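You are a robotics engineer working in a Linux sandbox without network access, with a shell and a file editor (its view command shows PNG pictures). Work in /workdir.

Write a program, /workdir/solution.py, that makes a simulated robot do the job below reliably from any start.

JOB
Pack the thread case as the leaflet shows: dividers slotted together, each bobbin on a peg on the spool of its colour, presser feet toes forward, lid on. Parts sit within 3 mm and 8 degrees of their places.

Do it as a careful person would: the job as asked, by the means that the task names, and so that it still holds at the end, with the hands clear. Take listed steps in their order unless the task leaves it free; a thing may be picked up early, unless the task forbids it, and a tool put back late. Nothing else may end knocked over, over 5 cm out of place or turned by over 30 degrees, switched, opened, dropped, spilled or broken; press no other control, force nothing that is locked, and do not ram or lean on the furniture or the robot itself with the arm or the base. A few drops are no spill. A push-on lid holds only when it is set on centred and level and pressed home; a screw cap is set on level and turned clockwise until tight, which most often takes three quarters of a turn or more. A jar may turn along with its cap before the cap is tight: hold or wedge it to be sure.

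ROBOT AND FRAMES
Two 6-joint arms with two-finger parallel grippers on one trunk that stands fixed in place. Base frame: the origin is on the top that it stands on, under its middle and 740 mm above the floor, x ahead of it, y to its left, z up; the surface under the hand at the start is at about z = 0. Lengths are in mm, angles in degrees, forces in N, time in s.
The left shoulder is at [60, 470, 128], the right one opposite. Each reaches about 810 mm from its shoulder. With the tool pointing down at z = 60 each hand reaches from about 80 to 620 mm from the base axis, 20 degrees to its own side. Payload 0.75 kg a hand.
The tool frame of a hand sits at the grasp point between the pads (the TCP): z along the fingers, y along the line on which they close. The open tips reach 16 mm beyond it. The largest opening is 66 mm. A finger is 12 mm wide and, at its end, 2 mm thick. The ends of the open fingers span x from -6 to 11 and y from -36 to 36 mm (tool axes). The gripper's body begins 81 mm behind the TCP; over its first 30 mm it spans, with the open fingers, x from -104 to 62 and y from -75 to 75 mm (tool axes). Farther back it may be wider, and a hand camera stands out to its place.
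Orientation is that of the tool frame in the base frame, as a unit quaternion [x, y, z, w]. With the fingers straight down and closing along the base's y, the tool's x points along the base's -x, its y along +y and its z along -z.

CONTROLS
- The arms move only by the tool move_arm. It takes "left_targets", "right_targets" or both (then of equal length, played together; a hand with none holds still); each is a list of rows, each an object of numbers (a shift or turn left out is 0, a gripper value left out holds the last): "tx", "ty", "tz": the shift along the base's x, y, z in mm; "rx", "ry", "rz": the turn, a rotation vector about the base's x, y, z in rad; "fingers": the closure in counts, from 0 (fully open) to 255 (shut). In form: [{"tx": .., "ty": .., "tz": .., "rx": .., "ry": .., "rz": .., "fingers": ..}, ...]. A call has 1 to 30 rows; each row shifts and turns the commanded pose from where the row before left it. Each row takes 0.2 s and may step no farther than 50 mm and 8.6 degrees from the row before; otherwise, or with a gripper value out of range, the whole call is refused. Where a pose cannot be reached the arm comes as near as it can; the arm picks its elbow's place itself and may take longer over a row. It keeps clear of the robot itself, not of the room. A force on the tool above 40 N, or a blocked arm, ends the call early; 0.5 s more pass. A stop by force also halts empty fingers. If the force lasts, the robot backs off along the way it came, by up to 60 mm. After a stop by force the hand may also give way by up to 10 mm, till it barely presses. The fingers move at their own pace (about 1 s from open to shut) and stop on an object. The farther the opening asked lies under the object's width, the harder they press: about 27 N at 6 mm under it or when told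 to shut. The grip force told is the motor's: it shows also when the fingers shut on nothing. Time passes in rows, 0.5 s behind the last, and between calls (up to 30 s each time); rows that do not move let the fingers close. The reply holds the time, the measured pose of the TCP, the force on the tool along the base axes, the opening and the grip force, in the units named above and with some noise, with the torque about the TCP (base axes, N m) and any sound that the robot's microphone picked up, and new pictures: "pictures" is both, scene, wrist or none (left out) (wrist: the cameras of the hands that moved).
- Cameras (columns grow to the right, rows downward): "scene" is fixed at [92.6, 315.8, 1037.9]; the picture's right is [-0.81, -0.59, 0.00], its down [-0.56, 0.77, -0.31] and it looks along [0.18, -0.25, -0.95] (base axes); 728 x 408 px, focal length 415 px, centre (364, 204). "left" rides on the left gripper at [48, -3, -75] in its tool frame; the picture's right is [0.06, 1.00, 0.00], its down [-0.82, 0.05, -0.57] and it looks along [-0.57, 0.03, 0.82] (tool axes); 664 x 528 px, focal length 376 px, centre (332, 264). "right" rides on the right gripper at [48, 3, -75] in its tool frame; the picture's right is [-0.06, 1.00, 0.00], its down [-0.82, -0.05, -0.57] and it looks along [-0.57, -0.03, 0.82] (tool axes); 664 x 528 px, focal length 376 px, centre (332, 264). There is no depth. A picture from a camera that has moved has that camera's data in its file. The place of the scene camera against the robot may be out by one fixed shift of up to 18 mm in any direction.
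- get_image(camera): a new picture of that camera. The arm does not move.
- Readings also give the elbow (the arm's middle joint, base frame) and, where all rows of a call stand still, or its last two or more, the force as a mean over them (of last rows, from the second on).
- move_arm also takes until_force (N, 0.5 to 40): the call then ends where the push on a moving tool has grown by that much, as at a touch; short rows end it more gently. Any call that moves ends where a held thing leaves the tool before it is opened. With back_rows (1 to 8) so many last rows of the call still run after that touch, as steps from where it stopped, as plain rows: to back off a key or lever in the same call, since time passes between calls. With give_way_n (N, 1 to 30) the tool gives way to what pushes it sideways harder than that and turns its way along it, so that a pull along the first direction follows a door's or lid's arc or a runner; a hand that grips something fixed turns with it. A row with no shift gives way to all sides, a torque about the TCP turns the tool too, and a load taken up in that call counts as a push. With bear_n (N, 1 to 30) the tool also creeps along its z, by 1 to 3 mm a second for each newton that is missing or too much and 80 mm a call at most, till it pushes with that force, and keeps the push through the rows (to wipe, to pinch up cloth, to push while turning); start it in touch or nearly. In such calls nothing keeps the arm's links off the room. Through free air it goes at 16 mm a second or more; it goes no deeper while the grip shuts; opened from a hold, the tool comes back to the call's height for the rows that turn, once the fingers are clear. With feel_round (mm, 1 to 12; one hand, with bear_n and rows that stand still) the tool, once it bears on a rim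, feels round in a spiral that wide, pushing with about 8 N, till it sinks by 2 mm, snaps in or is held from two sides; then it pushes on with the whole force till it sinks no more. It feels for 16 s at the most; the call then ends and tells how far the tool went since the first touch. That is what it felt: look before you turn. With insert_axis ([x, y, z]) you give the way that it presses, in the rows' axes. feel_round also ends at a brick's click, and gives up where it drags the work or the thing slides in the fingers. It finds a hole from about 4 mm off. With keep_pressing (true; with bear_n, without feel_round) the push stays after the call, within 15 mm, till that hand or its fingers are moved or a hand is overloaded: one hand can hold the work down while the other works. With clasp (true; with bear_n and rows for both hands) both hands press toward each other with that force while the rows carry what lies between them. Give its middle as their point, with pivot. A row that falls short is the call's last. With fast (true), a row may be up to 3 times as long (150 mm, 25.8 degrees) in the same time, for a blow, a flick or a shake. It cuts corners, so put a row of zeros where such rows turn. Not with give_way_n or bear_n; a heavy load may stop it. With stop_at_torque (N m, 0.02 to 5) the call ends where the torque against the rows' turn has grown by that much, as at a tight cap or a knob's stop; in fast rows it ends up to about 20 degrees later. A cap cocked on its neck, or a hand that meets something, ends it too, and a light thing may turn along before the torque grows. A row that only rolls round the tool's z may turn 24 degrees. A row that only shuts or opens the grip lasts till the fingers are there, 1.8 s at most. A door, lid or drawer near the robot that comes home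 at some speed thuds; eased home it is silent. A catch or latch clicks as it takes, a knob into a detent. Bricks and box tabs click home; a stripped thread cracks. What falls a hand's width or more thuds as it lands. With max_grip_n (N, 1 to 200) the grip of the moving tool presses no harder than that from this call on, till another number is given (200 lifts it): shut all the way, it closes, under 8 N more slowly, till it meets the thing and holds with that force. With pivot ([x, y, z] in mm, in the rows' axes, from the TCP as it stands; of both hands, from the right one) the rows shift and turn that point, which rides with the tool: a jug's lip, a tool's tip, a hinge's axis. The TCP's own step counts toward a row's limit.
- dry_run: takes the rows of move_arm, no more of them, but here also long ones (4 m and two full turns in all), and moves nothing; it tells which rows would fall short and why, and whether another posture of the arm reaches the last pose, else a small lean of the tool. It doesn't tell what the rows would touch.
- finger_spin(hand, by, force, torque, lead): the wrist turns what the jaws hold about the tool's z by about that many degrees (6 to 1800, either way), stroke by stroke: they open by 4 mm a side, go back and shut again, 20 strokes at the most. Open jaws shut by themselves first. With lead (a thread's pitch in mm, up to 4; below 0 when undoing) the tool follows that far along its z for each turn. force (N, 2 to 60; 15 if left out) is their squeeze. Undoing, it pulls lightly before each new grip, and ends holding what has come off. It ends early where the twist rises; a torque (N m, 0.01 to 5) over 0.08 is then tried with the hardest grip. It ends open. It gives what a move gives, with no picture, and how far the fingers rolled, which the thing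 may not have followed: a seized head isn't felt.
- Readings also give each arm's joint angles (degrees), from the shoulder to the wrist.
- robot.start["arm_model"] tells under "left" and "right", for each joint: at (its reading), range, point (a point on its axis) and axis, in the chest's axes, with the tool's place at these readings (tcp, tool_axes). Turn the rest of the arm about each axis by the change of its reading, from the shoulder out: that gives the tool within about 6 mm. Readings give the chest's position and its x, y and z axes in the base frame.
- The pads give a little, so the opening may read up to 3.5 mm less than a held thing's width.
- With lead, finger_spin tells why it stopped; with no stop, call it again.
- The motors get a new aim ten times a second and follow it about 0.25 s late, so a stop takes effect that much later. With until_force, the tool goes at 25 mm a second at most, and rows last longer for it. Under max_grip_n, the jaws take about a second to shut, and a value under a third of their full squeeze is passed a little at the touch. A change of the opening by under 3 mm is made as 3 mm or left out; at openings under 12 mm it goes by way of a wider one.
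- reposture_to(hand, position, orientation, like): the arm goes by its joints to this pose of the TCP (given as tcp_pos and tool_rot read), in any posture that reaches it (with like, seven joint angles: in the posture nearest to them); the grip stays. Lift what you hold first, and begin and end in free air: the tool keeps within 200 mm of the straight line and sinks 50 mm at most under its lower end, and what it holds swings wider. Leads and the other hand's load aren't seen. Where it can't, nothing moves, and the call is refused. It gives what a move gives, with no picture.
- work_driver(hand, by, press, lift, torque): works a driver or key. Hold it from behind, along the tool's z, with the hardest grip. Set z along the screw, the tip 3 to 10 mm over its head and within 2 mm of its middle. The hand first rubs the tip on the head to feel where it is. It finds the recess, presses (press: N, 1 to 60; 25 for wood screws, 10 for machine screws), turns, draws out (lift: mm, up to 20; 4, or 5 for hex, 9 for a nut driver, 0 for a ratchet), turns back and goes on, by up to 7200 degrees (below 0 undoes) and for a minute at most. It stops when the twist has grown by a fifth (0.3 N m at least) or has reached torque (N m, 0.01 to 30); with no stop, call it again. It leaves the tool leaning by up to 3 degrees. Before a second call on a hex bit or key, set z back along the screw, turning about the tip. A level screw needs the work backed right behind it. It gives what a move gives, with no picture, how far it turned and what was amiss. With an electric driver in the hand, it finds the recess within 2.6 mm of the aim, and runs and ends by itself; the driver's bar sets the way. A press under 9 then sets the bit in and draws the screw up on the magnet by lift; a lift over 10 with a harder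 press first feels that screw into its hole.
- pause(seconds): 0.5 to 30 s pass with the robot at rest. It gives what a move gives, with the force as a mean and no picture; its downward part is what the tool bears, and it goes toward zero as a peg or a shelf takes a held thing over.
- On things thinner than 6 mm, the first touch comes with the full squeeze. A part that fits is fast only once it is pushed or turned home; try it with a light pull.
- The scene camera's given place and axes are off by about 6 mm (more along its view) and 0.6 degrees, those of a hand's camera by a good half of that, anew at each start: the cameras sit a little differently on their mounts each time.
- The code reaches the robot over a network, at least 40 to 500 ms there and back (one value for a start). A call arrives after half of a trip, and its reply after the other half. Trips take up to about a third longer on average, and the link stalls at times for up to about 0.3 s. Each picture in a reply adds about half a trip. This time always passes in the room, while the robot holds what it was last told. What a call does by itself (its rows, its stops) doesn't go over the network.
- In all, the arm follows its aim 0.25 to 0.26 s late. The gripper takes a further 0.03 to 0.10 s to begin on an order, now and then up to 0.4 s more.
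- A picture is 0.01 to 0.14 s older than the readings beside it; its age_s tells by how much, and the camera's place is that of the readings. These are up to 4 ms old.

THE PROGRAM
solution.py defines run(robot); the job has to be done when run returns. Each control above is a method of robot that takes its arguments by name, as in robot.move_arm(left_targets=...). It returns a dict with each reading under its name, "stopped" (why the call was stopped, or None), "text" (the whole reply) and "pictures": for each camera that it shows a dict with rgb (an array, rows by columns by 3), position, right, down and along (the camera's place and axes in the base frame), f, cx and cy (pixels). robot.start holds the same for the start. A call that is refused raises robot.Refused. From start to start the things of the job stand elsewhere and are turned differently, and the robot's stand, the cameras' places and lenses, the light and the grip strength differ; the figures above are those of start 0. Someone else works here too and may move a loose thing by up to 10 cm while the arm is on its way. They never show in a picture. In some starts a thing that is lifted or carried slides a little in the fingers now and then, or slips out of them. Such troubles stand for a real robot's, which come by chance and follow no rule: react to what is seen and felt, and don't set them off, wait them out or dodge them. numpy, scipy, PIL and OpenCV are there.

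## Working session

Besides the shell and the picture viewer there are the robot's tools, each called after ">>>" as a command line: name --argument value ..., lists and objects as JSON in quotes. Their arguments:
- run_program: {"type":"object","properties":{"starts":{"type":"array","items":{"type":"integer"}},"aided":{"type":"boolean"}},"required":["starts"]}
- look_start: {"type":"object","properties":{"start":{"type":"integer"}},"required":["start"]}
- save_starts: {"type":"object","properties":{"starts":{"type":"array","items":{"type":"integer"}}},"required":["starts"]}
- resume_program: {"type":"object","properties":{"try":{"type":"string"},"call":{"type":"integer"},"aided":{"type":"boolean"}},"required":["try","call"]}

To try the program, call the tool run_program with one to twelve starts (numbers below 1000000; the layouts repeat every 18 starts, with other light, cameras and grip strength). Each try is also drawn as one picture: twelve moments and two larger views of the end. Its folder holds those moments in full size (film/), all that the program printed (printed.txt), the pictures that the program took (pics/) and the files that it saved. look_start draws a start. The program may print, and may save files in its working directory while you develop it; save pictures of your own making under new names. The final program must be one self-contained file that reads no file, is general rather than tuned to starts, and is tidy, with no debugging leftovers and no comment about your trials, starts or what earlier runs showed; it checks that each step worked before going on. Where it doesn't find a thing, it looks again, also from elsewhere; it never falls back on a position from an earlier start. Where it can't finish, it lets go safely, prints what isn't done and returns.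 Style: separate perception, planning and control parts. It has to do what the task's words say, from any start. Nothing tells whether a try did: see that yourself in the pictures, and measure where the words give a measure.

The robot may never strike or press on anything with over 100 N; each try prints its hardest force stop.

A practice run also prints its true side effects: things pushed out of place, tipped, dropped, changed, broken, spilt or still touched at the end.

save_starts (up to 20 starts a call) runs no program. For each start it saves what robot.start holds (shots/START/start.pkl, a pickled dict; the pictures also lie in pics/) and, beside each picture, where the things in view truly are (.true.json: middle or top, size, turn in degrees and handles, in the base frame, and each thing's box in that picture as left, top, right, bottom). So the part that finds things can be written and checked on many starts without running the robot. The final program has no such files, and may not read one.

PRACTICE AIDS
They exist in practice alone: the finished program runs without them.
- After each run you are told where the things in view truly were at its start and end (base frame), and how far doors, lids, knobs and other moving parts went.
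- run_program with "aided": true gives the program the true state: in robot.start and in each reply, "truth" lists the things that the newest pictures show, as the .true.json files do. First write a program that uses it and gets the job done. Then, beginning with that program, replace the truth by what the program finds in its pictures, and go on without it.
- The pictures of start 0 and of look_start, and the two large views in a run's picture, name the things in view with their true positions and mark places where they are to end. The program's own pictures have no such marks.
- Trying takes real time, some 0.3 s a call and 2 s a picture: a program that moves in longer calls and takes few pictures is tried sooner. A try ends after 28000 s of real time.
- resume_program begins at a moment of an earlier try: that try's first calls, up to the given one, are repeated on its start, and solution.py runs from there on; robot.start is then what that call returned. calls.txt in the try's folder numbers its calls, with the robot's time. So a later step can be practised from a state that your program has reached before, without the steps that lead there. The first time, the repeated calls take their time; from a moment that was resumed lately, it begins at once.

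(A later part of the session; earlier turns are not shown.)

```bash
cd /workdir; cat dev/p0_geom.py dev/p1_arm.py
```

```text
import functools
import itertools

import cv2
import numpy as np
from scipy import ndimage
from scipy.spatial.transform import Rotation


# ============================================================================
# Geometry
# ============================================================================

def spin(axis, degrees):
    """Rotation matrix about coordinate axis 0, 1 or 2."""
    c, s = np.cos(np.radians(degrees)), np.sin(np.radians(degrees))
    i, j = (axis + 1) % 3, (axis + 2) % 3
    m = np.eye(3)
    m[i, i], m[i, j], m[j, i], m[j, j] = c, -s, s, c
    return m


def pose(position=(0, 0, 0), rotation=None):
    t = np.eye(4)
    t[:3, 3] = position
    if rotation is not None:
        t[:3, :3] = rotation
    return t


def standing(x, y, z=0.0, yaw=0.0):
    return pose((x, y, z), spin(2, yaw))


def raised(t, height):
    return pose((0, 0, height)) @ t


def inverse(t):
    return pose(-t[:3, :3].T @ t[:3, 3], t[:3, :3].T)


def apply(t, points):
    return np.asarray(points, float) @ t[:3, :3].T + t[:3, 3]


def nudge(step):
    """Pose of a step: shift in mm, then rotation vector in degrees."""
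    return pose(step[:3], cv2.Rodrigues(np.radians(np.asarray(step[3:], float)))[0])


def step_of(t):
    return np.r_[t[:3, 3], Rotation.from_matrix(t[:3, :3]).as_rotvec(degrees=True)]


def carry_step(t):
    """Matrix that turns a small step in frame t into the same step in its parent frame."""
    r, m = t[:3, :3], np.zeros((6, 6))
    m[:3, :3] = m[3:, 3:] = r
    m[:3, 3:] = np.cross(t[:3, 3], r.T).T * np.pi / 180
    return m


def yaw_of(t):
    return float(np.degrees(np.arctan2(t[1, 0], t[0, 0])))


def tilt_of(t):
    return float(np.degrees(np.arccos(np.clip(t[2, 2], -1, 1))))


def unit(v):
    v = np.asarray(v, float)
    return v / np.maximum(np.linalg.norm(v, axis=-1, keepdims=True), 1e-9)


def wrap(degrees, period=360.0):
    return (degrees + period / 2) % period - period / 2


def lattice(spans, spacing):
    """Points all over the surface of a box ((x0, x1), (y0, y1), (z0, z1))."""
    spans = np.sort(spans)
    ticks = [np.linspace(a, b, int(np.ceil((b - a) / spacing)) + 1) for a, b in spans]
    points = np.stack(np.meshgrid(*ticks), -1).reshape(-1, 3)
    return points[((points == spans[:, 0]) | (points == spans[:, 1])).any(1)]


class Shape:
    """A rigid body made of boxes and of cones that stand along its z axis.

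    A box is ((x0, x1), (y0, y1), (z0, z1), colour[, pose]), a cone (z0, z1, r0, r1, colour).
    """

    def __init__(self, boxes=(), cones=()):
        spans = np.array([np.sort(b[:3]) for b in boxes], float).reshape(-1, 3, 2)
        frames = [(b[4] if len(b) > 4 else np.eye(4)) @ pose(s.mean(1)) for b, s in zip(boxes, spans)]
        self.frames = np.array(frames).reshape(-1, 4, 4)
        self.halves = (spans[:, :, 1] - spans[:, :, 0]) / 2
        self.cones = np.array([c[:4] for c in cones], float).reshape(-1, 4)
        self.colours = np.array([b[3] for b in boxes] + [c[4] for c in cones], float)
        corners = np.array([(i, j, k) for i in (-1, 1) for j in (-1, 1) for k in (-1, 1)])
        ring = np.array([(np.cos(a), np.sin(a)) for a in np.arange(16) * np.pi / 8])
        self.solids = [apply(f, corners * h) for f, h in zip(self.frames, self.halves)]
        self.solids += [np.vstack([np.c_[ring * r, np.full(16, z)] for z, r in (c[::2], c[1::2])]) for c in self.cones]
        self.hull = np.vstack(self.solids)
        self.middle = (self.hull.min(0) + self.hull.max(0)) / 2
        self.radius = np.linalg.norm(self.hull - self.middle, axis=1).max()
        self.height = self.hull[:, 2].max()
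        self.round = not boxes

    def cast(self, eye, rays):
        """First hit of each ray from the eye: distance in ray lengths, normal and colour."""
        depths, normals = [], []
        if len(self.halves):
            turn = self.frames[:, :3, :3]
            start = np.einsum('mij,mi->mj', turn, eye - self.frames[:, :3, 3])[:, None]
            way = rays @ turn + 1e-12
            reach = self.halves[:, None] * np.sign(way)
            enter, leave = (-reach - start) / way, (reach - start) / way
            face, near = enter.argmax(2), enter.max(2)
            depths.append(np.where((near < leave.min(2)) & (near > 0), near, np.inf))
            facing = -np.sign(np.take_along_axis(way, face[..., None], 2))
            normals.append(turn[np.arange(len(turn))[:, None], :, face] * facing)
        if len(self.cones):
            z0, z1, r0, r1 = self.cones.T[:, :, None]
            slope = (r1 - r0) / (z1 - z0)
            r_eye, r_way = r0 + slope * (eye[2] - z0), slope * rays[:, 2]
            a = (rays[:, :2] ** 2).sum(1) - r_way ** 2 + 1e-12
            b = rays[:, :2] @ eye[:2] - r_eye * r_way
            square = b * b - a * (eye[:2] @ eye[:2] - r_eye ** 2)
            side = (-b - np.sqrt(np.abs(square))) / a
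            z = eye[2] + side * rays[:, 2]
            side = np.where((square > 0) & (side > 0) & (z > z0) & (z < z1), side, np.inf)
            falling = rays[:, 2] < 0
            cap = (np.where(falling, z1, z0) - eye[2]) / (rays[:, 2] + 1e-12)
            on_cap = np.linalg.norm(eye[:2] + cap[..., None] * rays[:, :2], axis=2) < np.where(falling, r1, r0)
            cap = np.where(on_cap & (cap > 0), cap, np.inf)
            outward = unit(eye[:2] + np.minimum(side, 1e6)[..., None] * rays[:, :2])
            wall = unit(np.dstack([outward, np.broadcast_to(-slope, side.shape)]))
            depths.append(np.minimum(side, cap))
            normals.append(np.where((cap < side)[..., None], np.outer(np.where(falling, 1, -1), (0, 0, 1)), wall))
        depths, normals = np.vstack(depths), np.vstack(normals)
        first, each = depths.argmin(0), np.arange(len(rays))
        return depths[first, each], normals[first, each], self.colours[first]

    def edges(self, eye, spacing):
        """Points along all edges and outlines as seen from the eye, their tangents and their solids."""
        found = []

        def line(a, b, solid):
            n = int(np.linalg.norm(b - a) / spacing + 0.5)
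            share = (np.arange(n)[:, None] + 0.5) / max(n, 1)
            found.append(np.c_[a + share * (b - a), np.tile(unit(b - a), (n, 1)), np.full(n, solid)])

        for solid, (frame, half) in enumerate(zip(self.frames, self.halves)):
            seen = apply(inverse(frame), eye)
            for axis in np.flatnonzero(half > spacing / 4):
                for signs in ((-1, -1), (-1, 1), (1, -1), (1, 1)):
                    side = np.insert(signs, axis, 0)
                    if np.any(seen * side > half):
                        along = np.eye(3)[axis]
                        line(*apply(frame, [(side - along) * half, (side + along) * half]), solid)
        bearing, distance = np.arctan2(eye[1], eye[0]), np.hypot(eye[0], eye[1])
        for solid, (z0, z1, r0, r1) in enumerate(self.cones, len(self.halves)):
            for z, r in ((z0, r0), (z1, r1))[int(z1 - z0 < 0.5):]:
                a = np.linspace(0, 2 * np.pi, int(2 * np.pi * r / spacing) + 2)[1:]
                found.append(np.c_[r * np.cos(a), r * np.sin(a), a * 0 + z, -np.sin(a), np.cos(a), a * 0, a * 0 + solid])
            graze = (r0 + (r1 - r0) / (z1 - z0) * (eye[2] - z0)) / max(distance, 1e-6)
            if abs(graze) < 1:
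                for a in (bearing - np.arccos(graze), bearing + np.arccos(graze)):
                    line(*(np.array([r * np.cos(a), r * np.sin(a), z]) for z, r in ((z0, r0), (z1, r1))), solid)
        found = np.vstack(found)
        return found[:, :3], found[:, 3:6], found[:, 6].astype(int)


# ============================================================================
# The arm's kinematics
# ============================================================================

class Linkage:
    """Joint angles <-> tool pose, for an arm with a turning base, two links and a ball wrist."""

    UPPER, FORE, HAND = np.array([60.0, 0, 300]), 300.0, 199.7
    STRAIGHT = 11.3
    TOOL = np.array([[0, 0, 1.0], [0, 1, 0], [-1, 0, 0]])

    def __init__(self, start, side):
        model = start['arm_model'][side]
        self.shoulder = np.round(np.add(model['point'][1], start['chest position']))
        self.sense = np.sign(model['axis'][0][2])
        self.low, self.high = np.delete(model['range'], 2, 0).T

    def frames(self, q):
        """The tool's pose, and each joint's place and axis."""
        s = self.sense
        upper = spin(2, s * q[0]) @ spin(1, q[1])
        fore = upper @ spin(1, q[2] - 90)
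        bent = fore @ spin(0, s * q[3]) @ spin(1, q[4])
        elbow = self.shoulder + upper @ self.UPPER
        wrist = elbow + self.FORE * fore[:, 0]
        tool = pose(wrist + self.HAND * bent[:, 0], bent @ spin(0, s * q[5]) @ self.TOOL)
        places = np.array([self.shoulder, self.shoulder, elbow, wrist, wrist, wrist])
        axes = np.array([(0, 0, s), upper[:, 1], upper[:, 1], s * fore[:, 0], bent[:, 1], s * bent[:, 0]])
        return tool, places, axes

    def tool(self, q):
        return self.frames(q)[0]

    def slopes(self, q):
        """The tool's step in base axes for one degree of each joint."""
        tool, places, axes = self.frames(q)
        return np.vstack([np.cross(axes, tool[:3, 3] - places).T * np.pi / 180, axes.T])

    def loads(self, q):
        """The torques (N m) that the arm's own weight puts on its joints, roughly."""
        tool, places, axes = self.frames(q)
        masses = ((2, 0.8, 0.2 * places[1] + 0.8 * places[2]), (3, 0.8, 0.4 * places[2] + 0.6 * places[3]),
                  (6, 0.8, apply(tool, (-12, 0, -80))))
        return sum((np.arange(6) < joints) * (np.cross(centre - places, (0, 0, -9.81e-3 * mass)) * axes).sum(1)
                   for joints, mass, centre in masses)

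    def allows(self, q, bend):
        """Whether the joints are within their ranges, with the elbow bent by so much at least."""
        return ((q > self.low + 3) & (q < self.high - 3)).all(-1) & (q[..., 2] > self.STRAIGHT + bend)

    def pulled_in(self, tool):
        """The tool pose, drawn toward the shoulder as far as is needed to reach it."""
        x, y, z = tool[:3, 3] - self.HAND * tool[:3, 2] - self.shoulder
        share = min(np.sqrt(max(585 ** 2 - z * z, 0)) / np.hypot(x, y), 1)
        return pose((x * (share - 1), y * (share - 1), 0)) @ tool

    def angles(self, tools):
        """Joint angles for one or many tool poses; NaN where the wrist is beyond reach."""
        turn = tools[..., :3, :3] @ self.TOOL.T
        x, y, z = np.moveaxis(tools[..., :3, 3] - self.HAND * turn[..., 0] - self.shoulder, -1, 0)
        upper, lean = np.linalg.norm(self.UPPER), np.arctan2(self.UPPER[0], self.UPPER[2])
        fold = (x * x + y * y + z * z - upper ** 2 - self.FORE ** 2) / (2 * upper * self.FORE)
        bend = np.arccos(np.where(np.abs(fold) < 1, fold, np.nan))
        rise = np.arctan2(z, np.hypot(x, y)) + np.arctan2(self.FORE * np.sin(bend), upper + self.FORE * fold)
        bearing, dip = np.arctan2(y, x), bend - rise
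        ca, sa, cd, sd = np.cos(bearing), np.sin(bearing), np.cos(dip), np.sin(dip)
        fore = np.stack([np.stack(row, -1) for row in
                         ((ca * cd, sa * cd, -sd), (-sa, ca, 0 * sa), (ca * sd, sa * sd, cd))], -2)
        m, s = fore @ turn, self.sense
        return np.degrees(np.stack([s * bearing, np.pi / 2 - rise - lean, bend + lean,
                                    s * np.arctan2(m[..., 1, 0], -m[..., 2, 0]), np.arccos(np.clip(m[..., 0, 0], -1, 1)),
                                    s * np.arctan2(m[..., 0, 1], m[..., 0, 2])], -1))
```

```bash
kill -- -3486; cd /workdir/dev; cat p2_parts.py p3_edges.py
```

```text
# ============================================================================
# The parts of the kit (mm; each frame has its origin under the part's middle)
# ============================================================================

TABLE, PAPER, INK = (165, 158, 138), (218, 212, 196), (132, 125, 110)
WHITE, STEEL, BLACK, GOLD = (207, 204, 192), (192, 187, 174), (48, 48, 46), (172, 128, 45)
RED, TEAL, PURPLE = (162, 45, 47), (44, 124, 116), (108, 65, 128)
YELLOW, BLUE, SILVER, GLASS = (207, 189, 124), (66, 88, 128), (205, 204, 198), (140, 140, 123)
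BEECH, OAK, WALNUT, FELT = (165, 137, 97), (143, 116, 82), (90, 67, 50), (58, 64, 59)

FLOOR, LEDGE, BAY, ROW, WALL = 7.0, 22.0, 67.0, 31.0, 33.5


def darker(colour, share):
    return tuple(np.multiply(colour, share))


def case_shape():
    """The label is on the front wall, at -y."""
    boxes = [((-99.5, 99.5), (-60.5, 60.5), (0, FLOOR), FELT), ((-36, 36), (-69, -68.5), (4, 20), WHITE)]
    for s in (-1, 1):
        for x, y, z in ((107.5, 68.5, (0, LEDGE)), (103.5, 64.5, (LEDGE, 29.5))):
            boxes += [((-x, x), (s * 60.5, s * y), z, WALNUT), ((s * 99.5, s * x), (-60.5, 60.5), z, WALNUT)]
        for rib in np.array([(-6, -2.9), (2.9, 6)]):
            boxes.append(((s * 99.5, s * 94.7), rib, (FLOOR, 28.5), WALNUT))
            boxes += [(rib + x, (s * 60.5, s * 55.7), (FLOOR, 28.5), WALNUT) for x in (-WALL, WALL)]
    return Shape(boxes)


def leaflet_shape():
    """The leaning board with its pictures; it faces -y."""
    slant = pose(rotation=spin(0, -30))
    boxes = [((-210, 210), (0, 3), (z, z + 38.1), PAPER, slant) for z in np.arange(8) * 38.1]
    prints = [((-188, -118), (203, 235), FELT), ((-65, 12), (25, 65), darker(INK, 0.7)), ((73, 180), (13, 81), darker(INK, 0.8))]
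    prints += [((x - 34, x + 34), (203, 233), INK) for x in (-52, 48, 150)]
    prints += [((x - 33, x + 33), (110, 140), INK) for x in (-153, -52, 48, 150)]
    return Shape(boxes + [(x, (-0.1, 0), z, colour, slant) for x, z, colour in prints])


def rack_shape():
    spans = ((-54, -42.6), (-37.4, -2.6), (2.6, 37.4), (42.6, 54))
    return Shape([((-60, 60), (-56, 56), (0, 10), darker(OAK, 0.75))]
                 + [((x - 6.8, x + 6.8), y, (10, 17.7), darker(OAK, 0.85)) for x in (-42, 42) for y in spans])


def divider_shape(whole, notched, pieces):
    half = pieces[-1][1]
    return Shape([((-half, half), (-2, 2), whole, BEECH)] + [(x, (-2, 2), notched, BEECH) for x in pieces])


def spool_shape(colour):
    return Shape(cones=[(0, 2, 21.5, 21.5, darker(WHITE, 0.7)), (2, 51, 21, 21, colour), (51, 56, 21, 17.6, colour),
                        (56, 57.95, 13.7, 13.7, WHITE), (57.95, 58, 4.6, 4.6, darker(WHITE, 0.33))])


def peg_shape():
    return Shape(cones=[(0, 2.5, 2.6, 3.5, WHITE), (2.5, 16.1, 3.5, 3.5, WHITE), (16.1, 24.3, 10.5, 10.5, WHITE),
                        (24.3, 36, 2.6, 2.6, WHITE), (36, 38, 2.6, 1.6, WHITE)])


def bobbin_shape(colour):
    return Shape(cones=[(0, 1, 12.5, 12.5, colour), (1, 10, 11.2, 11.2, colour), (10, 10.95, 12.5, 12.5, colour),
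                        (10.95, 11, 3, 3, darker(colour, 0.4))])


def oil_shape():
    return Shape(cones=[(0, 46, 20.8, 20.8, YELLOW), (46, 50.5, 20.8, 18.6, YELLOW), (50.5, 55.4, 18.6, 9.4, YELLOW),
                        (55.4, 63.7, 9.5, 9.5, WHITE), (63.7, 78, 4.3, 2, RED)])


def tin_shape():
    return Shape(cones=[(0, 35.7, 22.6, 22.6, BLUE), (35.7, 45, 22.6, 22.6, SILVER)])


def block_shape():
    boxes = [((-29.5, 29.5), (-23, 23), (0, 28.2), OAK), ((-26, 26), (-19, 19), (28.2, 28.3), darker(OAK, 0.66))]
    for s in (-1, 1):
        boxes.append(((-29.5, 29.5), (s * 18.9, s * 23), (28.2, 38), OAK))
        boxes += [((s * a, s * b), (-18.9, 18.9), (28.2, 38), OAK) for a, b in ((6.9, 12.1), (25.9, 29.5))]
    return Shape(boxes)


def foot_shape(colour):
    """The toes point along -y."""
    boxes = [((-6, 6), (-1, 18), (0, 3.8), colour), ((-3.85, 3.85), (0, 10.8), (3.8, 23.5), colour)]
    boxes += [((-3.85, 3.85), y, (23.5, 38), colour) for y in ((0, 3.2), (7.6, 10.8))]
    for x in ((-6, -1.1), (1.1, 6)):
        boxes += [(x, (-11, -1), (0, 3.8), colour), (x, (-8, 0), (0, 3.8), colour, pose((0, -11, 0), spin(0, -28)))]
    return Shape(boxes)


class Grip:
    """Where the pads press on a part, along which of its axes they close, and how wide it is there."""

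    def __init__(self, point, axis, width, cost=0.0):
        self.point, self.axis, self.width, self.cost = np.array(point, float), axis, width, cost


class Kind:
    """A sort of part: its shape, its symmetry, the ways it can lie and the ways to hold it."""

    def __init__(self, shape, folds=1, tumbles=(), grips=(), force=15.0, depth=0.0, spread=12.0):
        self.shape, self.grips, self.force, self.depth, self.spread = shape, grips, force, depth, spread
        self.turns = np.array([standing(0, 0, 0, yaw) for yaw in np.arange(0, 360, 15 if shape.round else 360 / folds)])
        self.mark, self.load, self.rests = shape, [], [np.eye(4)]
        for axis, angle in tumbles:
            turn = spin(axis, angle)
            self.rests.append(pose(np.r_[-(turn @ shape.middle)[:2], -(shape.hull @ turn[2]).min()], turn))
        self.skin = lattice(np.c_[shape.hull.min(0), shape.hull.max(0)], 15) if shape.radius > 50 else shape.hull


def divider_kind(shape, offsets):
    grips = [Grip((s * x, 0, 14), 1, 4, x / 40) for x in offsets for s in ((-1, 1) if x else (1,))]
    return Kind(shape, 2, [(0, 90), (0, 180)], grips, force=25, depth=24)


def spool_kind(colour):
    return Kind(spool_shape(colour), 1, [(1, 90), (1, 180)], [Grip((0, 0, 38), 1, 42), Grip((0, 0, 46), 1, 42, 0.6)], depth=24)


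def bobbin_kind(colour):
    return Kind(bobbin_shape(colour), 1, [(1, 90)], [Grip((0, 0, 4), 1, 25), Grip((0, 0, 6.5), 1, 25, 0.5)], depth=14)


def foot_kind(colour):
    grips = [Grip((0, 5.4, z), axis, width, cost) for z, cost in ((20, 0), (27, 0.3), (33, 0.8))
             for axis, width in ((0, 7.7), (1, 10.8))]
    return Kind(foot_shape(colour), 1, [(1, 93), (1, -93), (0, -101), (0, 119)], grips, depth=10)


POLE = Kind(Shape(cones=[(0, 8, 52, 52, BLACK), (8, 400, 24, 24, BLACK)]))
ARM_BASE = Kind(Shape(cones=[(0, 22, 108, 108, BLACK), (22, 170, 75, 75, BLACK)]))
LABEL = Shape([((-36, 36), (-69.3, -68.8), (4, 20), PAPER)])
CASE = Kind(case_shape())
LEAFLET = Kind(leaflet_shape())
RACK = Kind(rack_shape(), 2)
BOBBIN_STRIP = Kind(Shape([((-83, 83), (-25.5, 25.5), (0, 16), darker(OAK, 0.93))]), 2)
PEG_STRIP = Kind(Shape([((-82.5, 82.5), (-25.5, 25.5), (0, 26), OAK)]), 2)
LONG_DIVIDER = divider_kind(divider_shape((0, 11.5), (11.5, 24), ((-98.5, -36.1), (-30.9, 30.9), (36.1, 98.5))), (0, 18, 55, 78))
SHORT_DIVIDER = divider_kind(divider_shape((12.5, 24), (0, 12.5), ((-59.5, -2.6), (2.6, 59.5))), (16, 25, 42))
SPOOLS = {'red': spool_kind(RED), 'teal': spool_kind(TEAL), 'purple': spool_kind(PURPLE)}
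BOBBINS = {'red': bobbin_kind(RED), 'teal': bobbin_kind(TEAL), 'purple': bobbin_kind(PURPLE)}
FEET = {'gold': foot_kind(GOLD), 'white': foot_kind(STEEL), 'black': foot_kind(BLACK)}
PEG = Kind(peg_shape(), 1, [(1, 66), (1, 90), (1, 120)], [Grip((0, 0, 22), 1, 21), Grip((0, 0, 24), 1, 21, 0.5)], depth=16)
OIL = Kind(oil_shape(), 1, [(1, 90)], [Grip((0, 0, 35), 1, 42), Grip((0, 0, 41), 1, 42, 0.6)], force=10, depth=24)
TIN = Kind(tin_shape(), 1, [(1, 90), (1, 180)], [Grip((0, 0, 32), 1, 45), Grip((0, 0, 39), 1, 46, 0.6)], depth=24)
BLOCK = Kind(block_shape(), 2, [(0, 90), (1, 90), (0, 180)],
             [Grip((0, 0, 31), 1, 46), Grip((0, 0, 31), 0, 59, 0.4), Grip((0, 0, 34), 0, 59, 0.8)], force=20, depth=24)
HANDLE = ((-36, 36), (-7, 7), (73, 97.7), BLACK)
LID = Kind(Shape([((-107.8, 107.8), (-68.6, 68.6), (0, 73), GLASS), HANDLE]), 2, (), [Grip((0, 0, 83), 1, 14)], force=27, depth=7.5)
LID.mark = Shape([HANDLE])

RACK_SLOTS = [standing(0, y, 10) for y in (-40, 0, 40)]
RACK.load = [(kind.shape, slot) for kind, slot in zip((SHORT_DIVIDER, SHORT_DIVIDER, LONG_DIVIDER), RACK_SLOTS)]
SEATS = [(RACK, RACK_SLOTS, (LONG_DIVIDER, SHORT_DIVIDER)),
         (BOBBIN_STRIP, [standing(x, 0, 24) for x in (-58, 0, 58)], tuple(BOBBINS.values())),
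         (PEG_STRIP, [standing(x, 0, 10) for x in (-56, 0, 56)], (PEG,))]


# ============================================================================
# Perception: fitting a shape to the edges in a picture
# ============================================================================

def tone_of(colour):
    """Colours are compared as logarithms, in which a change of light is a shift."""
    return np.log(np.maximum(colour, 0) + 14)


class View:
    """One picture, with the part of it that the robot's own fingers leave free."""

    def __init__(self, picture, camera):
        self.camera = camera
        self.rgb = cv2.GaussianBlur(picture['rgb'].astype(np.float32), (0, 0), 0.6)
        self.f = picture['f']
        self.centre = np.array([picture['cx'], picture['cy']]) - 0.5
        self.free = np.zeros(self.rgb.shape[:2], np.uint8)
        self.free[2:-2, 2:-2] = 1

    def project(self, points):
        return points[..., :2] / np.maximum(points[..., 2:], 1e-3) * self.f + self.centre

    def rays(self, pixels):
        flat = (np.asarray(pixels, float) - self.centre) / self.f
        return np.concatenate([flat, np.ones_like(flat[..., :1])], -1)

    def read(self, image, pixels):
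        grid = np.asarray(pixels, np.float32).reshape(len(pixels), -1, 2)
        values = cv2.remap(image, grid, None, cv2.INTER_LINEAR, borderMode=cv2.BORDER_REPLICATE)
        return values.reshape(np.shape(pixels)[:-1] + image.shape[2:])

    def tones(self, points):
        """The log colours at which points in the camera's frame show."""
        return tone_of(self.read(self.rgb, self.project(points)))

    def shows(self, points):
        return (self.read(self.free, self.project(points)) > 0) & (points[..., 2] > 20)

    def across(self, points, tangents):
        """Unit vectors in the picture across the edges through these points."""
        way = unit(self.project(points + 0.1 * tangents) - self.project(points))
        return np.c_[-way[:, 1], way[:, 0]]


def cast_all(bodies, rays):
    """Depth, normal and colour of the first body (shape, pose in the camera) that each ray meets."""
    depth, normal = np.full(len(rays), np.inf), np.zeros((len(rays), 3))
    colour = np.tile(np.array(TABLE, float), (len(rays), 1))
    ways = unit(rays)
    for shape, t in bodies:
        near = np.flatnonzero(np.linalg.norm(np.cross(ways, apply(t, shape.middle)), axis=1) < shape.radius)
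        if len(near):
            d, n, c = shape.cast(inverse(t)[:3, 3], rays[near] @ t[:3, :3])
            first = d < depth[near]
            depth[near[first]], normal[near[first]], colour[near[first]] = d[first], n[first] @ t[:3, :3].T, c[first]
    return depth, normal, colour


def shaded(colour, normal, up):
    """Log colour of a surface that is lit from above; a zero normal is the table's."""
    lift = np.where(normal.any(1), normal @ up, 1.0)
    return tone_of(colour * (0.63 + 0.37 * np.maximum(lift[:, None], -0.3)))


def visible_edges(view, shape, t, others, up, most=320):
    """Points on the shape's visible edges, their tangents and the change of colour across them."""
    spacing = max(3.5 * np.linalg.norm(apply(t, shape.middle)) / view.f, shape.radius / 40)
    points, tangents, _ = shape.edges(inverse(t)[:3, 3], spacing)
    keep = view.shows(apply(t, points))
    if keep.sum() < 3:
        return points[:0], points[:0], points[:0]
    points, tangents = points[keep], tangents[keep]
    seen, bodies = apply(t, points), [(shape, t)] + others
    keep = cast_all(bodies, seen / seen[:, 2:])[0] > seen[:, 2] - 0.15
    points, tangents, seen = points[keep], tangents[keep], seen[keep]
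    pixels, across = view.project(seen), view.across(seen, tangents @ t[:3, :3].T)
    (_, n0, c0), (_, n1, c1) = (cast_all(bodies, view.rays(pixels + s * across)) for s in (-1.2, 1.2))
    change = shaded(c1, n1, up) - shaded(c0, n0, up)
    keep = np.flatnonzero((np.linalg.norm(change, axis=1) > 0.1) | (n0.any(1) != n1.any(1)))
    keep = keep[np.unique(np.round(pixels[keep] / 1.5), axis=0, return_index=True)[1]]
    keep = np.sort(keep)[np.linspace(0, len(keep) - 1, min(most, len(keep))).astype(int)]
    return points[keep], tangents[keep], change[keep]


def edge_candidates(view, pixels, across, change, reach):
    """For each point, where edges cross its normal and how much each looks like the expected one."""
    offsets = np.arange(-reach - 3, reach + 4)
    along = np.c_[across[:, 1], -across[:, 0]]
    lines = pixels[:, None] + offsets[:, None] * across[:, None]
    profile = sum(view.read(view.rgb, lines + s * along[:, None]) for s in (-1.3, 0, 1.3)) / 3
    slope = np.linalg.norm(profile[:, 3:-1] - profile[:, 1:-3], axis=2)
    before, here, after = slope[:, :-2], slope[:, 1:-1], slope[:, 2:]
    where = offsets[3:-3] + 0.5 * (after - before) / np.maximum(2 * here - before - after, 1e-3)
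    logs = tone_of(profile)
    step = logs[:, 5:-1] - logs[:, 1:-5]
    light, wanted_light = step.mean(2), change.mean(1)[:, None]
    hue, wanted_hue = step - light[..., None], (change - wanted_light)[:, None]
    misfit = ((light - wanted_light) / (0.15 + 0.5 * np.abs(wanted_light))) ** 2 \
        + ((hue - wanted_hue) ** 2).sum(2) / (0.07 + 0.45 * np.linalg.norm(wanted_hue, axis=2)) ** 2
    size = (step ** 2).sum(2)
    weight = size / (size + 0.08 ** 2) * (0.12 + 0.88 * np.exp(-misfit / 2))
    weight *= (here >= before) & (here > after) & (view.read(view.free, lines[:, 3:-3]) > 0)
    best = np.argsort(-weight, axis=1)[:, :2 + reach // 5]
    weight = np.take_along_axis(weight, best, 1)
    return np.where(weight > 0, np.take_along_axis(where, best, 1), 1e3), weight


def edge_slopes(view, t, points, across):
    """How far each edge point moves across its edge, in pixels, for a step of the body."""
    seen = apply(t, points)
    pull = np.c_[across, -(across * seen[:, :2]).sum(1) / seen[:, 2]] * view.f / seen[:, 2:] @ t[:3, :3]
    return np.c_[pull, np.cross(points, pull) * np.pi / 180]


def align_edges(slopes, where, weight, mean, cov, spread):
    """The most likely step of the body, from many starts; with its information and its match."""
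    stray, worth = 0.1, 0.2
    firm = np.linalg.inv(cov)

    def closeness(steps, width):
        return weight * np.exp(-0.5 * ((where - (steps @ slopes.T)[..., None]) / width) ** 2)

    def merit(steps, width):
        return (np.log1p(closeness(steps, width).max(2) / stray).sum(1) * worth
                - 0.5 * np.einsum('hi,ij,hj->h', steps - mean, firm, steps - mean))

    steps, widths = np.zeros((1, 6)), [1.5, 1.0, 0.7, 0.7]
    if spread > 1.5:
        wide = max(spread / 3.5, 1.5)
        tries = mean + 1.2 * np.random.default_rng(0).normal(size=(400, 6)) @ np.linalg.cholesky(cov).T
        steps = np.vstack([steps, tries[np.argsort(-merit(tries, wide))[:20]]])
        widths = list(np.geomspace(wide, 0.8, 9))
    for width in widths:
        share = closeness(steps, width)
        share /= share.sum(2, keepdims=True) + stray
        gain = worth / (0.6 * width) ** 2
        information = gain * (slopes.T * share.sum(2)[:, None]) @ slopes
        pull = gain * (share * where).sum(2) @ slopes
        steps = np.linalg.solve(information + firm, (pull + firm @ mean)[..., None])[..., 0]
    best = merit(steps, 0.9).argmax()
    return steps[best], information[best], pull[best], closeness(steps[best:best + 1], 1.0).max(2).mean()


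class Fit:
    """A body's pose in the camera, what the picture alone tells about a step from it, and the match."""

    def __init__(self, t, information, pull, match, count):
        self.pose, self.information, self.pull, self.match, self.count = t, information, pull, match, count


def fit_edges(view, edges_at, guess, cov):
    """Fits a body to the picture. edges_at(pose) gives its visible edges, cov the guess's doubt."""
    t, cov = guess, cov + np.eye(6) * 1e-4
    for attempt in range(4):
        points, tangents, change = edges_at(t)
        if len(points) < 8:
            return None
        seen = apply(t, points)
        across = view.across(seen, tangents @ t[:3, :3].T)
        slopes = edge_slopes(view, t, points, across)
        if attempt == 0:
            spread = np.sqrt(np.percentile(np.einsum('ni,ij,nj->n', slopes, cov, slopes), 80))
        where, weight = edge_candidates(view, view.project(seen), across, change, int(min(3 * spread + 4, 70)))
        step, information, pull, match = align_edges(slopes, where, weight, step_of(inverse(t) @ guess), cov, spread)
        t = t @ nudge(step)
        moved = np.abs(slopes @ step).max()
        if moved < 2.5 and spread < 8:
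            break
        spread = min(spread, moved) / 5
    return Fit(t, information, pull - information @ step, match, len(points))


def finger_outline(gap, side):
    """Corners of one finger's outline in the tool frame: outer edge, tip, inner edge."""
    corners = np.array([(12.87, 19.14, -23.45), (4.93, 1.5, 16), (4.93, 0, 16), (-4.93, 0, 16), (-26.6, 6, -43.45)])
    return (corners + (0, gap / 2, 0)) * (1, side, 1)


def hide_fingers(view, mount, gap):
    """Takes the fingers out of the view's free part."""
    hidden = np.zeros_like(view.free)
    for side in (-1, 1):
        c = view.project(apply(inverse(mount), finger_outline(gap, side)))
        outer, inner = c[1] + unit(c[0] - c[1]) * 900, c[3] + unit(c[4] - c[3]) * 900
        outline = [c[1], c[2], c[3], inner, (outer[0], inner[1]), outer]
        cv2.fillPoly(hidden, [np.round(outline).astype(np.int32)], 1)
        if gap < 36:
            base = view.project(apply(inverse(mount), [(30, side * (gap / 2 + 9), -48), (30, side * 99, -48)]))
            cv2.fillPoly(hidden, [np.round([base[0], base[1], (base[1, 0], 999), (base[0, 0], 999)]).astype(np.int32)], 1)
    view.free[cv2.dilate(hidden, np.ones((7, 7), np.uint8)) > 0] = 0


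def finger_edges(gap):
    """Points on the fingers' outline, their tangents and the change of colour across them."""
    points, tangents = [], []
    for side in (-1, 1):
        c = finger_outline(gap, side)
        for a, b, shares in ((c[0], c[1], (0.3, 0.96, 24)), (c[2], c[3], (0.12, 0.88, 12)), (c[3], c[4], (0.04, 0.8, 24))):
            points += list(a + np.linspace(*shares)[:, None] * (b - a))
            tangents += [unit(b - a) * side] * shares[2]
    return np.array(points), np.array(tangents), np.full((len(points), 3), 1.3)
```

```bash
cd /workdir/dev; cat p4_belief.py p5_search.py
```

```text
# ============================================================================
# Perception: one Kalman filter over the arms' errors, the cameras and all things
# ============================================================================

class Frame:
    """A pose in a parent frame (None is the base), whose doubt the filter keeps."""

    def __init__(self, parent, local):
        self.parent, self.local = parent, local

    def link(self):
        """The pose in the parent, and how it steps with this frame's unknowns."""
        return self.local, np.eye(6)

    def correct(self, step):
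        self.local = self.local @ nudge(step)

    @property
    def pose(self):
        return self.local if self.parent is None else self.parent.pose @ self.local


class Tool(Frame):
    """Where the fingers truly are: the motors' readings with fixed, load-bound and passing errors."""

    FIXED = (0.6, 0.5, 0.6, 1.5, 2.5, 2.5)
    SAG = (0.001, 0.03, 0.05, 0.3, 0.4, 0.001)
    PASSING = np.array([0.05, 0.06, 0.08, 0.1, 0.1, 0.1])
    DRIFT = 0.015
    DOUBT = np.r_[FIXED, SAG, PASSING, 1, 0.5, 1]

    def __init__(self, linkage, q):
        self.parent, self.linkage, self.q = None, linkage, q
        self.errors = np.r_[np.zeros(18), 3, 0, 0]
        self.correct(0)

    def error_at(self, q):
        return self.errors[:6] + self.errors[6:12] * self.linkage.loads(q) + self.errors[12:18]

    def pose_at(self, q):
        return self.linkage.tool(q + self.error_at(q)) @ pose(self.errors[18:])

    def angles(self, tools):
        """The readings at which the fingers are truly at these poses."""
        q = self.linkage.angles(tools @ pose(-self.errors[18:]))
        return q - self.error_at(q - self.errors[:6] if q.ndim == 1 else self.q)

    def link(self):
        joints = np.kron(np.eye(2), self.local[:3, :3].T) @ self.linkage.slopes(self.q + self.error_at(self.q))
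        return self.local, np.hstack([joints, joints * self.linkage.loads(self.q), joints, np.eye(6, 3)])

    def correct(self, step):
        self.errors = self.errors + step
        self.local = self.pose_at(self.q)


class Belief:
    """The joint doubt about all frames."""

    PICTURE_FLOOR = np.diag([0.12, 0.12, 0.2, 0.12, 0.12, 0.08]) ** 2

    def __init__(self):
        self.cov, self.slots = np.zeros((0, 0)), {}

    def add(self, frame, doubt):
        n = len(self.cov)
        self.slots[frame] = slice(n, n + len(doubt))
        self.cov = np.pad(self.cov, (0, len(doubt)))
        self.loosen(frame, doubt)
        return frame

    def remove(self, frame):
        gone = self.slots.pop(frame)
        self.cov = np.delete(np.delete(self.cov, gone, 0), gone, 1)
        size = gone.stop - gone.start
        self.slots = {other: slice(slot.start - size, slot.stop - size) if slot.start > gone.start else slot
                      for other, slot in self.slots.items()}

    def loosen(self, frame, doubt, about=None):
        """Adds doubt, along the frame's own axes or along those of a pose in it."""
        slot, turn = self.slots[frame], np.eye(len(doubt)) if about is None else carry_step(about)
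        self.cov[slot, slot] += turn @ np.diag(np.square(doubt)) @ turn.T

    def in_base(self, frame):
        if frame is None:
            return np.eye(4), np.zeros((6, len(self.cov)))
        (t, slopes), (local, own) = self.in_base(frame.parent), frame.link()
        slopes = carry_step(inverse(local)) @ slopes
        slopes[:, self.slots[frame]] += own
        return t @ local, slopes

    def between(self, a, b):
        """The pose of b in a, and how it steps with all unknowns."""
        (ta, slopes_a), (tb, slopes_b) = self.in_base(a), self.in_base(b)
        t = inverse(ta) @ tb
        return t, slopes_b - carry_step(inverse(t)) @ slopes_a

    def guess(self, a, b):
        t, slopes = self.between(a, b)
        return t, slopes @ self.cov @ slopes.T

    def observe(self, a, b, fit):
        """Takes in a measured pose of b in a."""
        blur = np.linalg.inv(np.eye(6) + fit.information @ self.PICTURE_FLOOR)
        information, pull = blur @ fit.information, blur @ fit.pull
        total = np.zeros(len(self.cov))
        for _ in range(3):
            t, slopes = self.between(a, b)
            shared = self.cov @ slopes.T
            gain = shared @ np.linalg.inv(np.eye(6) + information @ slopes @ shared)
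            step = gain @ (pull - information @ (step_of(inverse(fit.pose) @ t) - slopes @ total)) - total
            total += step
            for frame, slot in self.slots.items():
                frame.correct(step[slot])
        self.cov -= gain @ information @ shared.T
        self.cov = (self.cov + self.cov.T) / 2

    def attach(self, frame, parent):
        """Hangs a frame on a new parent, right where it is."""
        t, slopes = self.between(parent, frame)
        slot, shared = self.slots[frame], slopes @ self.cov
        self.cov[slot], self.cov[:, slot] = shared, shared.T
        self.cov[slot, slot] = shared @ slopes.T
        frame.parent, frame.local = parent, t

    def turn(self, frame, by):
        """Describes the same body by another frame, which lies at a pose in the old one."""
        slot, carry = self.slots[frame], carry_step(inverse(by))
        self.cov[slot] = carry @ self.cov[slot]
        self.cov[:, slot] = self.cov[:, slot] @ carry.T
        frame.local = frame.local @ by

    def put(self, frame, parent, local, doubt, about=None):
        """Forgets what was known of a frame and sets it at a pose in a parent."""
        if frame in self.slots:
            self.remove(frame)
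        frame.parent, frame.local = parent, local
        self.loosen(self.add(frame, np.zeros(6)), doubt, about)

    def moved(self, tool, q):
        """New readings: the passing errors fade with the way that each joint went."""
        kept = np.exp(-np.abs(q - tool.q) / 4 - 0.3 * (np.abs(q - tool.q).max() > 0.15))
        rows = np.arange(len(self.cov))[self.slots[tool]][12:18]
        self.cov[rows] *= kept[:, None]
        self.cov[:, rows] *= kept
        self.cov[rows, rows] += (1 - kept ** 2) * tool.PASSING ** 2
        self.cov[rows - 12, rows - 12] += tool.DRIFT ** 2 * np.abs(q - tool.q)
        tool.q = q
        tool.correct(np.r_[np.zeros(12), (kept - 1) * tool.errors[12:18], np.zeros(3)])


# ============================================================================
# Perception: finding a shape by its colours
# ============================================================================

PLAIN = tone_of(TABLE)
AREA = (-40, 740), (-620, 640)
BALANCE_GRID = 12
SPOKES = np.array([(0, 0, 0), (0.7, 0, 0), (-0.7, 0, 0), (0, 0.7, 0), (0, -0.7, 0)])


def likeness(seen, expected):
    """Near 1 where a log colour can be the expected surface in some light, near 0 where it cannot."""
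    off, tint = seen - expected, expected - expected.mean(-1, keepdims=True)
    light, rich = off.mean(-1), np.linalg.norm(tint, axis=-1)
    along = (off * tint).sum(-1) / (rich + 1e-6)
    across = np.maximum((off ** 2).sum(-1) - 3 * light ** 2 - along ** 2, 0)
    dim = np.maximum(PLAIN.mean() - expected.mean(-1), 0)
    misfit = ((light / (0.25 + 0.15 * dim + 0.15 * rich)) ** 2 + (along / (0.04 + 0.05 * dim + 0.3 * rich)) ** 2
              + across / (0.03 + 0.05 * dim + 0.12 * rich) ** 2)
    return 1 / (1 + misfit / 4) ** 2


def balance(view, bodies, up, pixels):
    """Takes out exposure, colour cast and uneven light, going by the most common difference from the model."""
    _, normal, colour = cast_all(bodies, view.rays(pixels))
    off = tone_of(view.read(view.rgb, pixels)) - shaded(colour, normal, up)
    trust, cast = (colour.mean(1) / 150) ** 2, np.zeros(3)
    for width in (0.4, 0.3, 0.2, 0.15, 0.12, 0.1):
        weight = trust * np.exp(-((off - cast) ** 2).sum(1) / (2 * width ** 2))
        cast = weight @ off / (weight.sum() + 1)
    off -= cast
    weight = ~normal.any(1) * np.exp(-(off.mean(1) / 0.25) ** 2 - (off.std(1) / 0.04) ** 2)
    field = np.zeros((*view.free[::BALANCE_GRID, ::BALANCE_GRID].shape, 4), np.float32)
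    field[tuple((pixels[:, ::-1] / BALANCE_GRID).astype(int).T)] = weight[:, None] * np.c_[off, np.ones(len(off))]
    field = cv2.GaussianBlur(field, (0, 0), 3.5)
    field = cv2.resize(field[..., :3] / (field[..., 3:] + 0.05), view.free.shape[::-1])
    view.rgb = view.rgb * np.exp(-1.09 * (cast + field)).astype(np.float32)


class Stencil:
    """How a group of bodies (shape, pose in the group) should look: points on and around it, with their colours."""

    def __init__(self, view, group, t, up, others=(), count=350):
        bodies = [(shape, t @ local) for shape, local in group]
        corners = view.project(np.vstack([apply(at, shape.hull) for shape, at in bodies]))
        low, high = np.clip(corners.min(0), -200, 900), np.clip(corners.max(0), -200, 900)
        step = max(np.sqrt(np.prod(high - low) / count), 0.9)
        grid = np.stack(np.meshgrid(*(np.arange(a - 3 * step, b + 3 * step, step) for a, b in zip(low, high))), -1)
        rays = view.rays(grid.reshape(-1, 2))
        depth, normal, colour = cast_all(bodies, rays)
        away, nearest = ndimage.distance_transform_edt(np.isinf(depth).reshape(grid.shape[:2]), return_indices=True)
        away, nearest = away.ravel(), np.ravel_multi_index(np.maximum(nearest, 0), grid.shape[:2]).ravel()
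        behind, facing, backdrop = cast_all(others, rays)
        keep = ((away == 0) | ((away * step > 1.3) & (away < 3))) & (behind > depth[nearest] - 1)
        self.view, self.inside = view, away[keep] == 0
        self.points = apply(inverse(t), rays[keep] * depth[nearest[keep], None])
        self.tones = shaded(colour, normal, up)[nearest[keep]]
        self.backdrop = shaded(backdrop, facing, up)[keep]
        _, which, counts = np.unique(colour[nearest[keep]].sum(1), return_inverse=True, return_counts=True)
        self.contrast = 1 - likeness(self.tones, self.backdrop)
        self.weight = (0.1 + self.contrast) / np.sqrt(counts[which] + 10)
        self.size = step * np.sqrt((away == 0).sum())
        self.open = self.inside.sum() / max((away == 0).sum(), 1)

    def scores(self, poses):
        """For each pose in the camera: the match (1 at best, 0 or less for none), and how much the view counts."""
        if self.inside.sum() < 4:
            return np.zeros((2, len(poses)))
        seen = self.points @ poses[:, :3, :3].transpose(0, 2, 1) + poses[:, None, :3, 3]
        tones, shown = self.view.tones(seen), self.view.shows(seen)
        alike, plain = likeness(tones, self.tones), likeness(tones, self.backdrop)
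        inner, outer = shown * self.weight * self.inside, shown * self.weight * ~self.inside
        match = (inner * (alike - np.maximum(plain, 0.15))).sum(1) / (inner @ np.minimum(self.contrast, 0.85) + 1e-3)
        spill = (outer * np.maximum(alike - plain, 0)).sum(1) / (outer @ self.contrast + 1e-3)
        share = self.open * (shown & self.inside).sum(1) / self.inside.sum()
        return np.array([match - 1.2 * spill, share ** 2 * min(self.size, 40)])


def spots(views, mark, count, allowed):
    """Where on the table (x, y) the colours of a shape gather, the strongest places first."""
    radius = np.linalg.norm(np.ptp(mark.hull[:, :2], axis=0)) / 2
    cell, height = max(3.0, radius / 10), 0.75 * mark.middle[2] + 0.25 * mark.height
    grid = np.stack(np.meshgrid(np.arange(*AREA[0], cell), np.arange(*AREA[1], cell), height), -1)[:, :, 0]
    total, looks = np.zeros(grid.shape[:2]), np.full(grid.shape[:2], 0.3)
    for view, table in views:
        seen = apply(table, grid)
        shown = view.shows(seen)
        if shown.any():
            tones = view.tones(seen)[shown]
            best = np.max([likeness(tones, tone) for tone in tone_of(0.9 * np.unique(mark.colours, axis=0))], 0)
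            total[shown] += np.maximum(best - likeness(tones, PLAIN), 0)
            looks += shown
    strength = total / looks * allowed(grid)
    strength = ndimage.gaussian_filter(strength, radius / cell / 2.5)
    around = [np.roll(strength, np.round(1.5 * radius / cell * np.array([np.cos(a), np.sin(a)])).astype(int), (0, 1))
              for a in np.arange(8) * np.pi / 4]
    peaks = (strength == ndimage.maximum_filter(strength, int(radius / cell) | 1)) & (strength > 0.01)
    strength = strength - np.sort(around, 0)[-3:].mean(0)
    return grid[peaks][np.argsort(-strength[peaks])[:count], :2]


class Match:
    """How well a group of bodies fits the colours at a pose on the table, how much that counts, and in which views."""

    def __init__(self, score, weight, t, views):
        self.score, self.weight, self.pose, self.views = score, weight, t, views


def slide(view, table, group, start, reach, yaws, others):
    """The best match of a group in a view, shifted from a pose on the table and turned near one of the yaws."""
    radius = max(np.linalg.norm(apply(local, shape.hull)[:, :2], axis=1).max() for shape, local in group)
    others = [(shape, table @ t) for shape, t in others]

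    def refine(t, rounds, count, among):
        stencil = Stencil(view, group, table @ t, table[:3, 2], among, count)
        for span, ticks, turn in rounds:
            poses = t @ planar_steps(span, ticks, turn)
            match, weight = stencil.scores(table @ poses)
            best = np.argmax((match + 0.2) * (weight / (weight.max() + 1e-6)) ** 0.25)
            t = poses[best]
        return Match(match[best], weight[best], t, [(view, table)])

    if not reach:
        return refine(start, [(1.5, 5, 0)], 900, others)
    fine = np.clip(radius / 6, 2.5, 14)
    turn = 0 if len(group) == 1 and group[0][0].round and tilt_of(group[0][1]) < 1 else 7
    coarse = [(reach, int(reach / fine) * 2 + 3, 0), (fine / 2, 3, turn)]
    found = sorted((refine(start @ standing(0, 0, 0, yaw), coarse, 80 + 2 * radius, ()) for yaw in yaws), key=lambda m: -m.score)
    found = [refine(match.pose, [(fine / share, 3, turn * 2 / share) for share in (2, 3, 5)], 400, ()) for match in found[:3]]
    return max((refine(match.pose, [(fine / 8, 3, turn / 4)], 400, others) for match in found), key=lambda m: m.score)


@functools.lru_cache(200)
def planar_steps(span, ticks, turn):
    shifts = np.linspace(-span, span, ticks)
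    return np.array([standing(x, y, 0, yaw) for yaw in np.unique([-turn, 0, turn]) for x in shifts for y in shifts])


def sight(views, group, start, reach, yaws, others):
    """Slides a group in the views that show the place best. Gives their common match, with the pose in the best one."""
    shape, local = group[0]
    middle = apply(start @ local, shape.middle)

    def worth(view, table):
        seen = apply(table, middle + (shape.radius + 5) * SPOKES)
        blocked = cast_all([(other, table @ t) for other, t in others], seen / seen[:, 2:])[0] < seen[:, 2] - 25
        return (view.shows(seen) & ~blocked).mean() ** 3 * view.f / np.linalg.norm(seen[0])

    worths = [worth(*view) for view in views]
    views = [views[i] for i in np.argsort(worths)[::-1][:4] if worths[i] > 0.02]
    if not views:
        return Match(-1, 0, start, [])
    found = [slide(*views[0], group, start, reach, yaws, others)]
    if found[0].score > 0 or found[0].weight < 3:
        found += [slide(*view, group, found[0].pose, min(reach, 3), [0], others) for view in views[1:]]
    weight = sum(match.weight for match in found)
    return Match(sum(match.score * match.weight for match in found) / (weight + 3), weight, found[0].pose, views)


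def outline_match(match, shape, rest, others):
    """How well a shape's edges fit the best views of a colour match."""
    scores = []
    for view, table in match.views[:2]:
        among = [(other, table @ t) for other, t in others]
        spread = carry_step(inverse(rest)) * (2.5, 2.5, 0.5, 0.5, 0.5, 4)
        fit = fit_edges(view, lambda t: visible_edges(view, shape, t, among, table[:3, 2]), table @ match.pose @ rest, spread @ spread.T)
        scores.append(fit.match * fit.count / (fit.count + 8) if fit else 0)
    return np.mean(scores)
```

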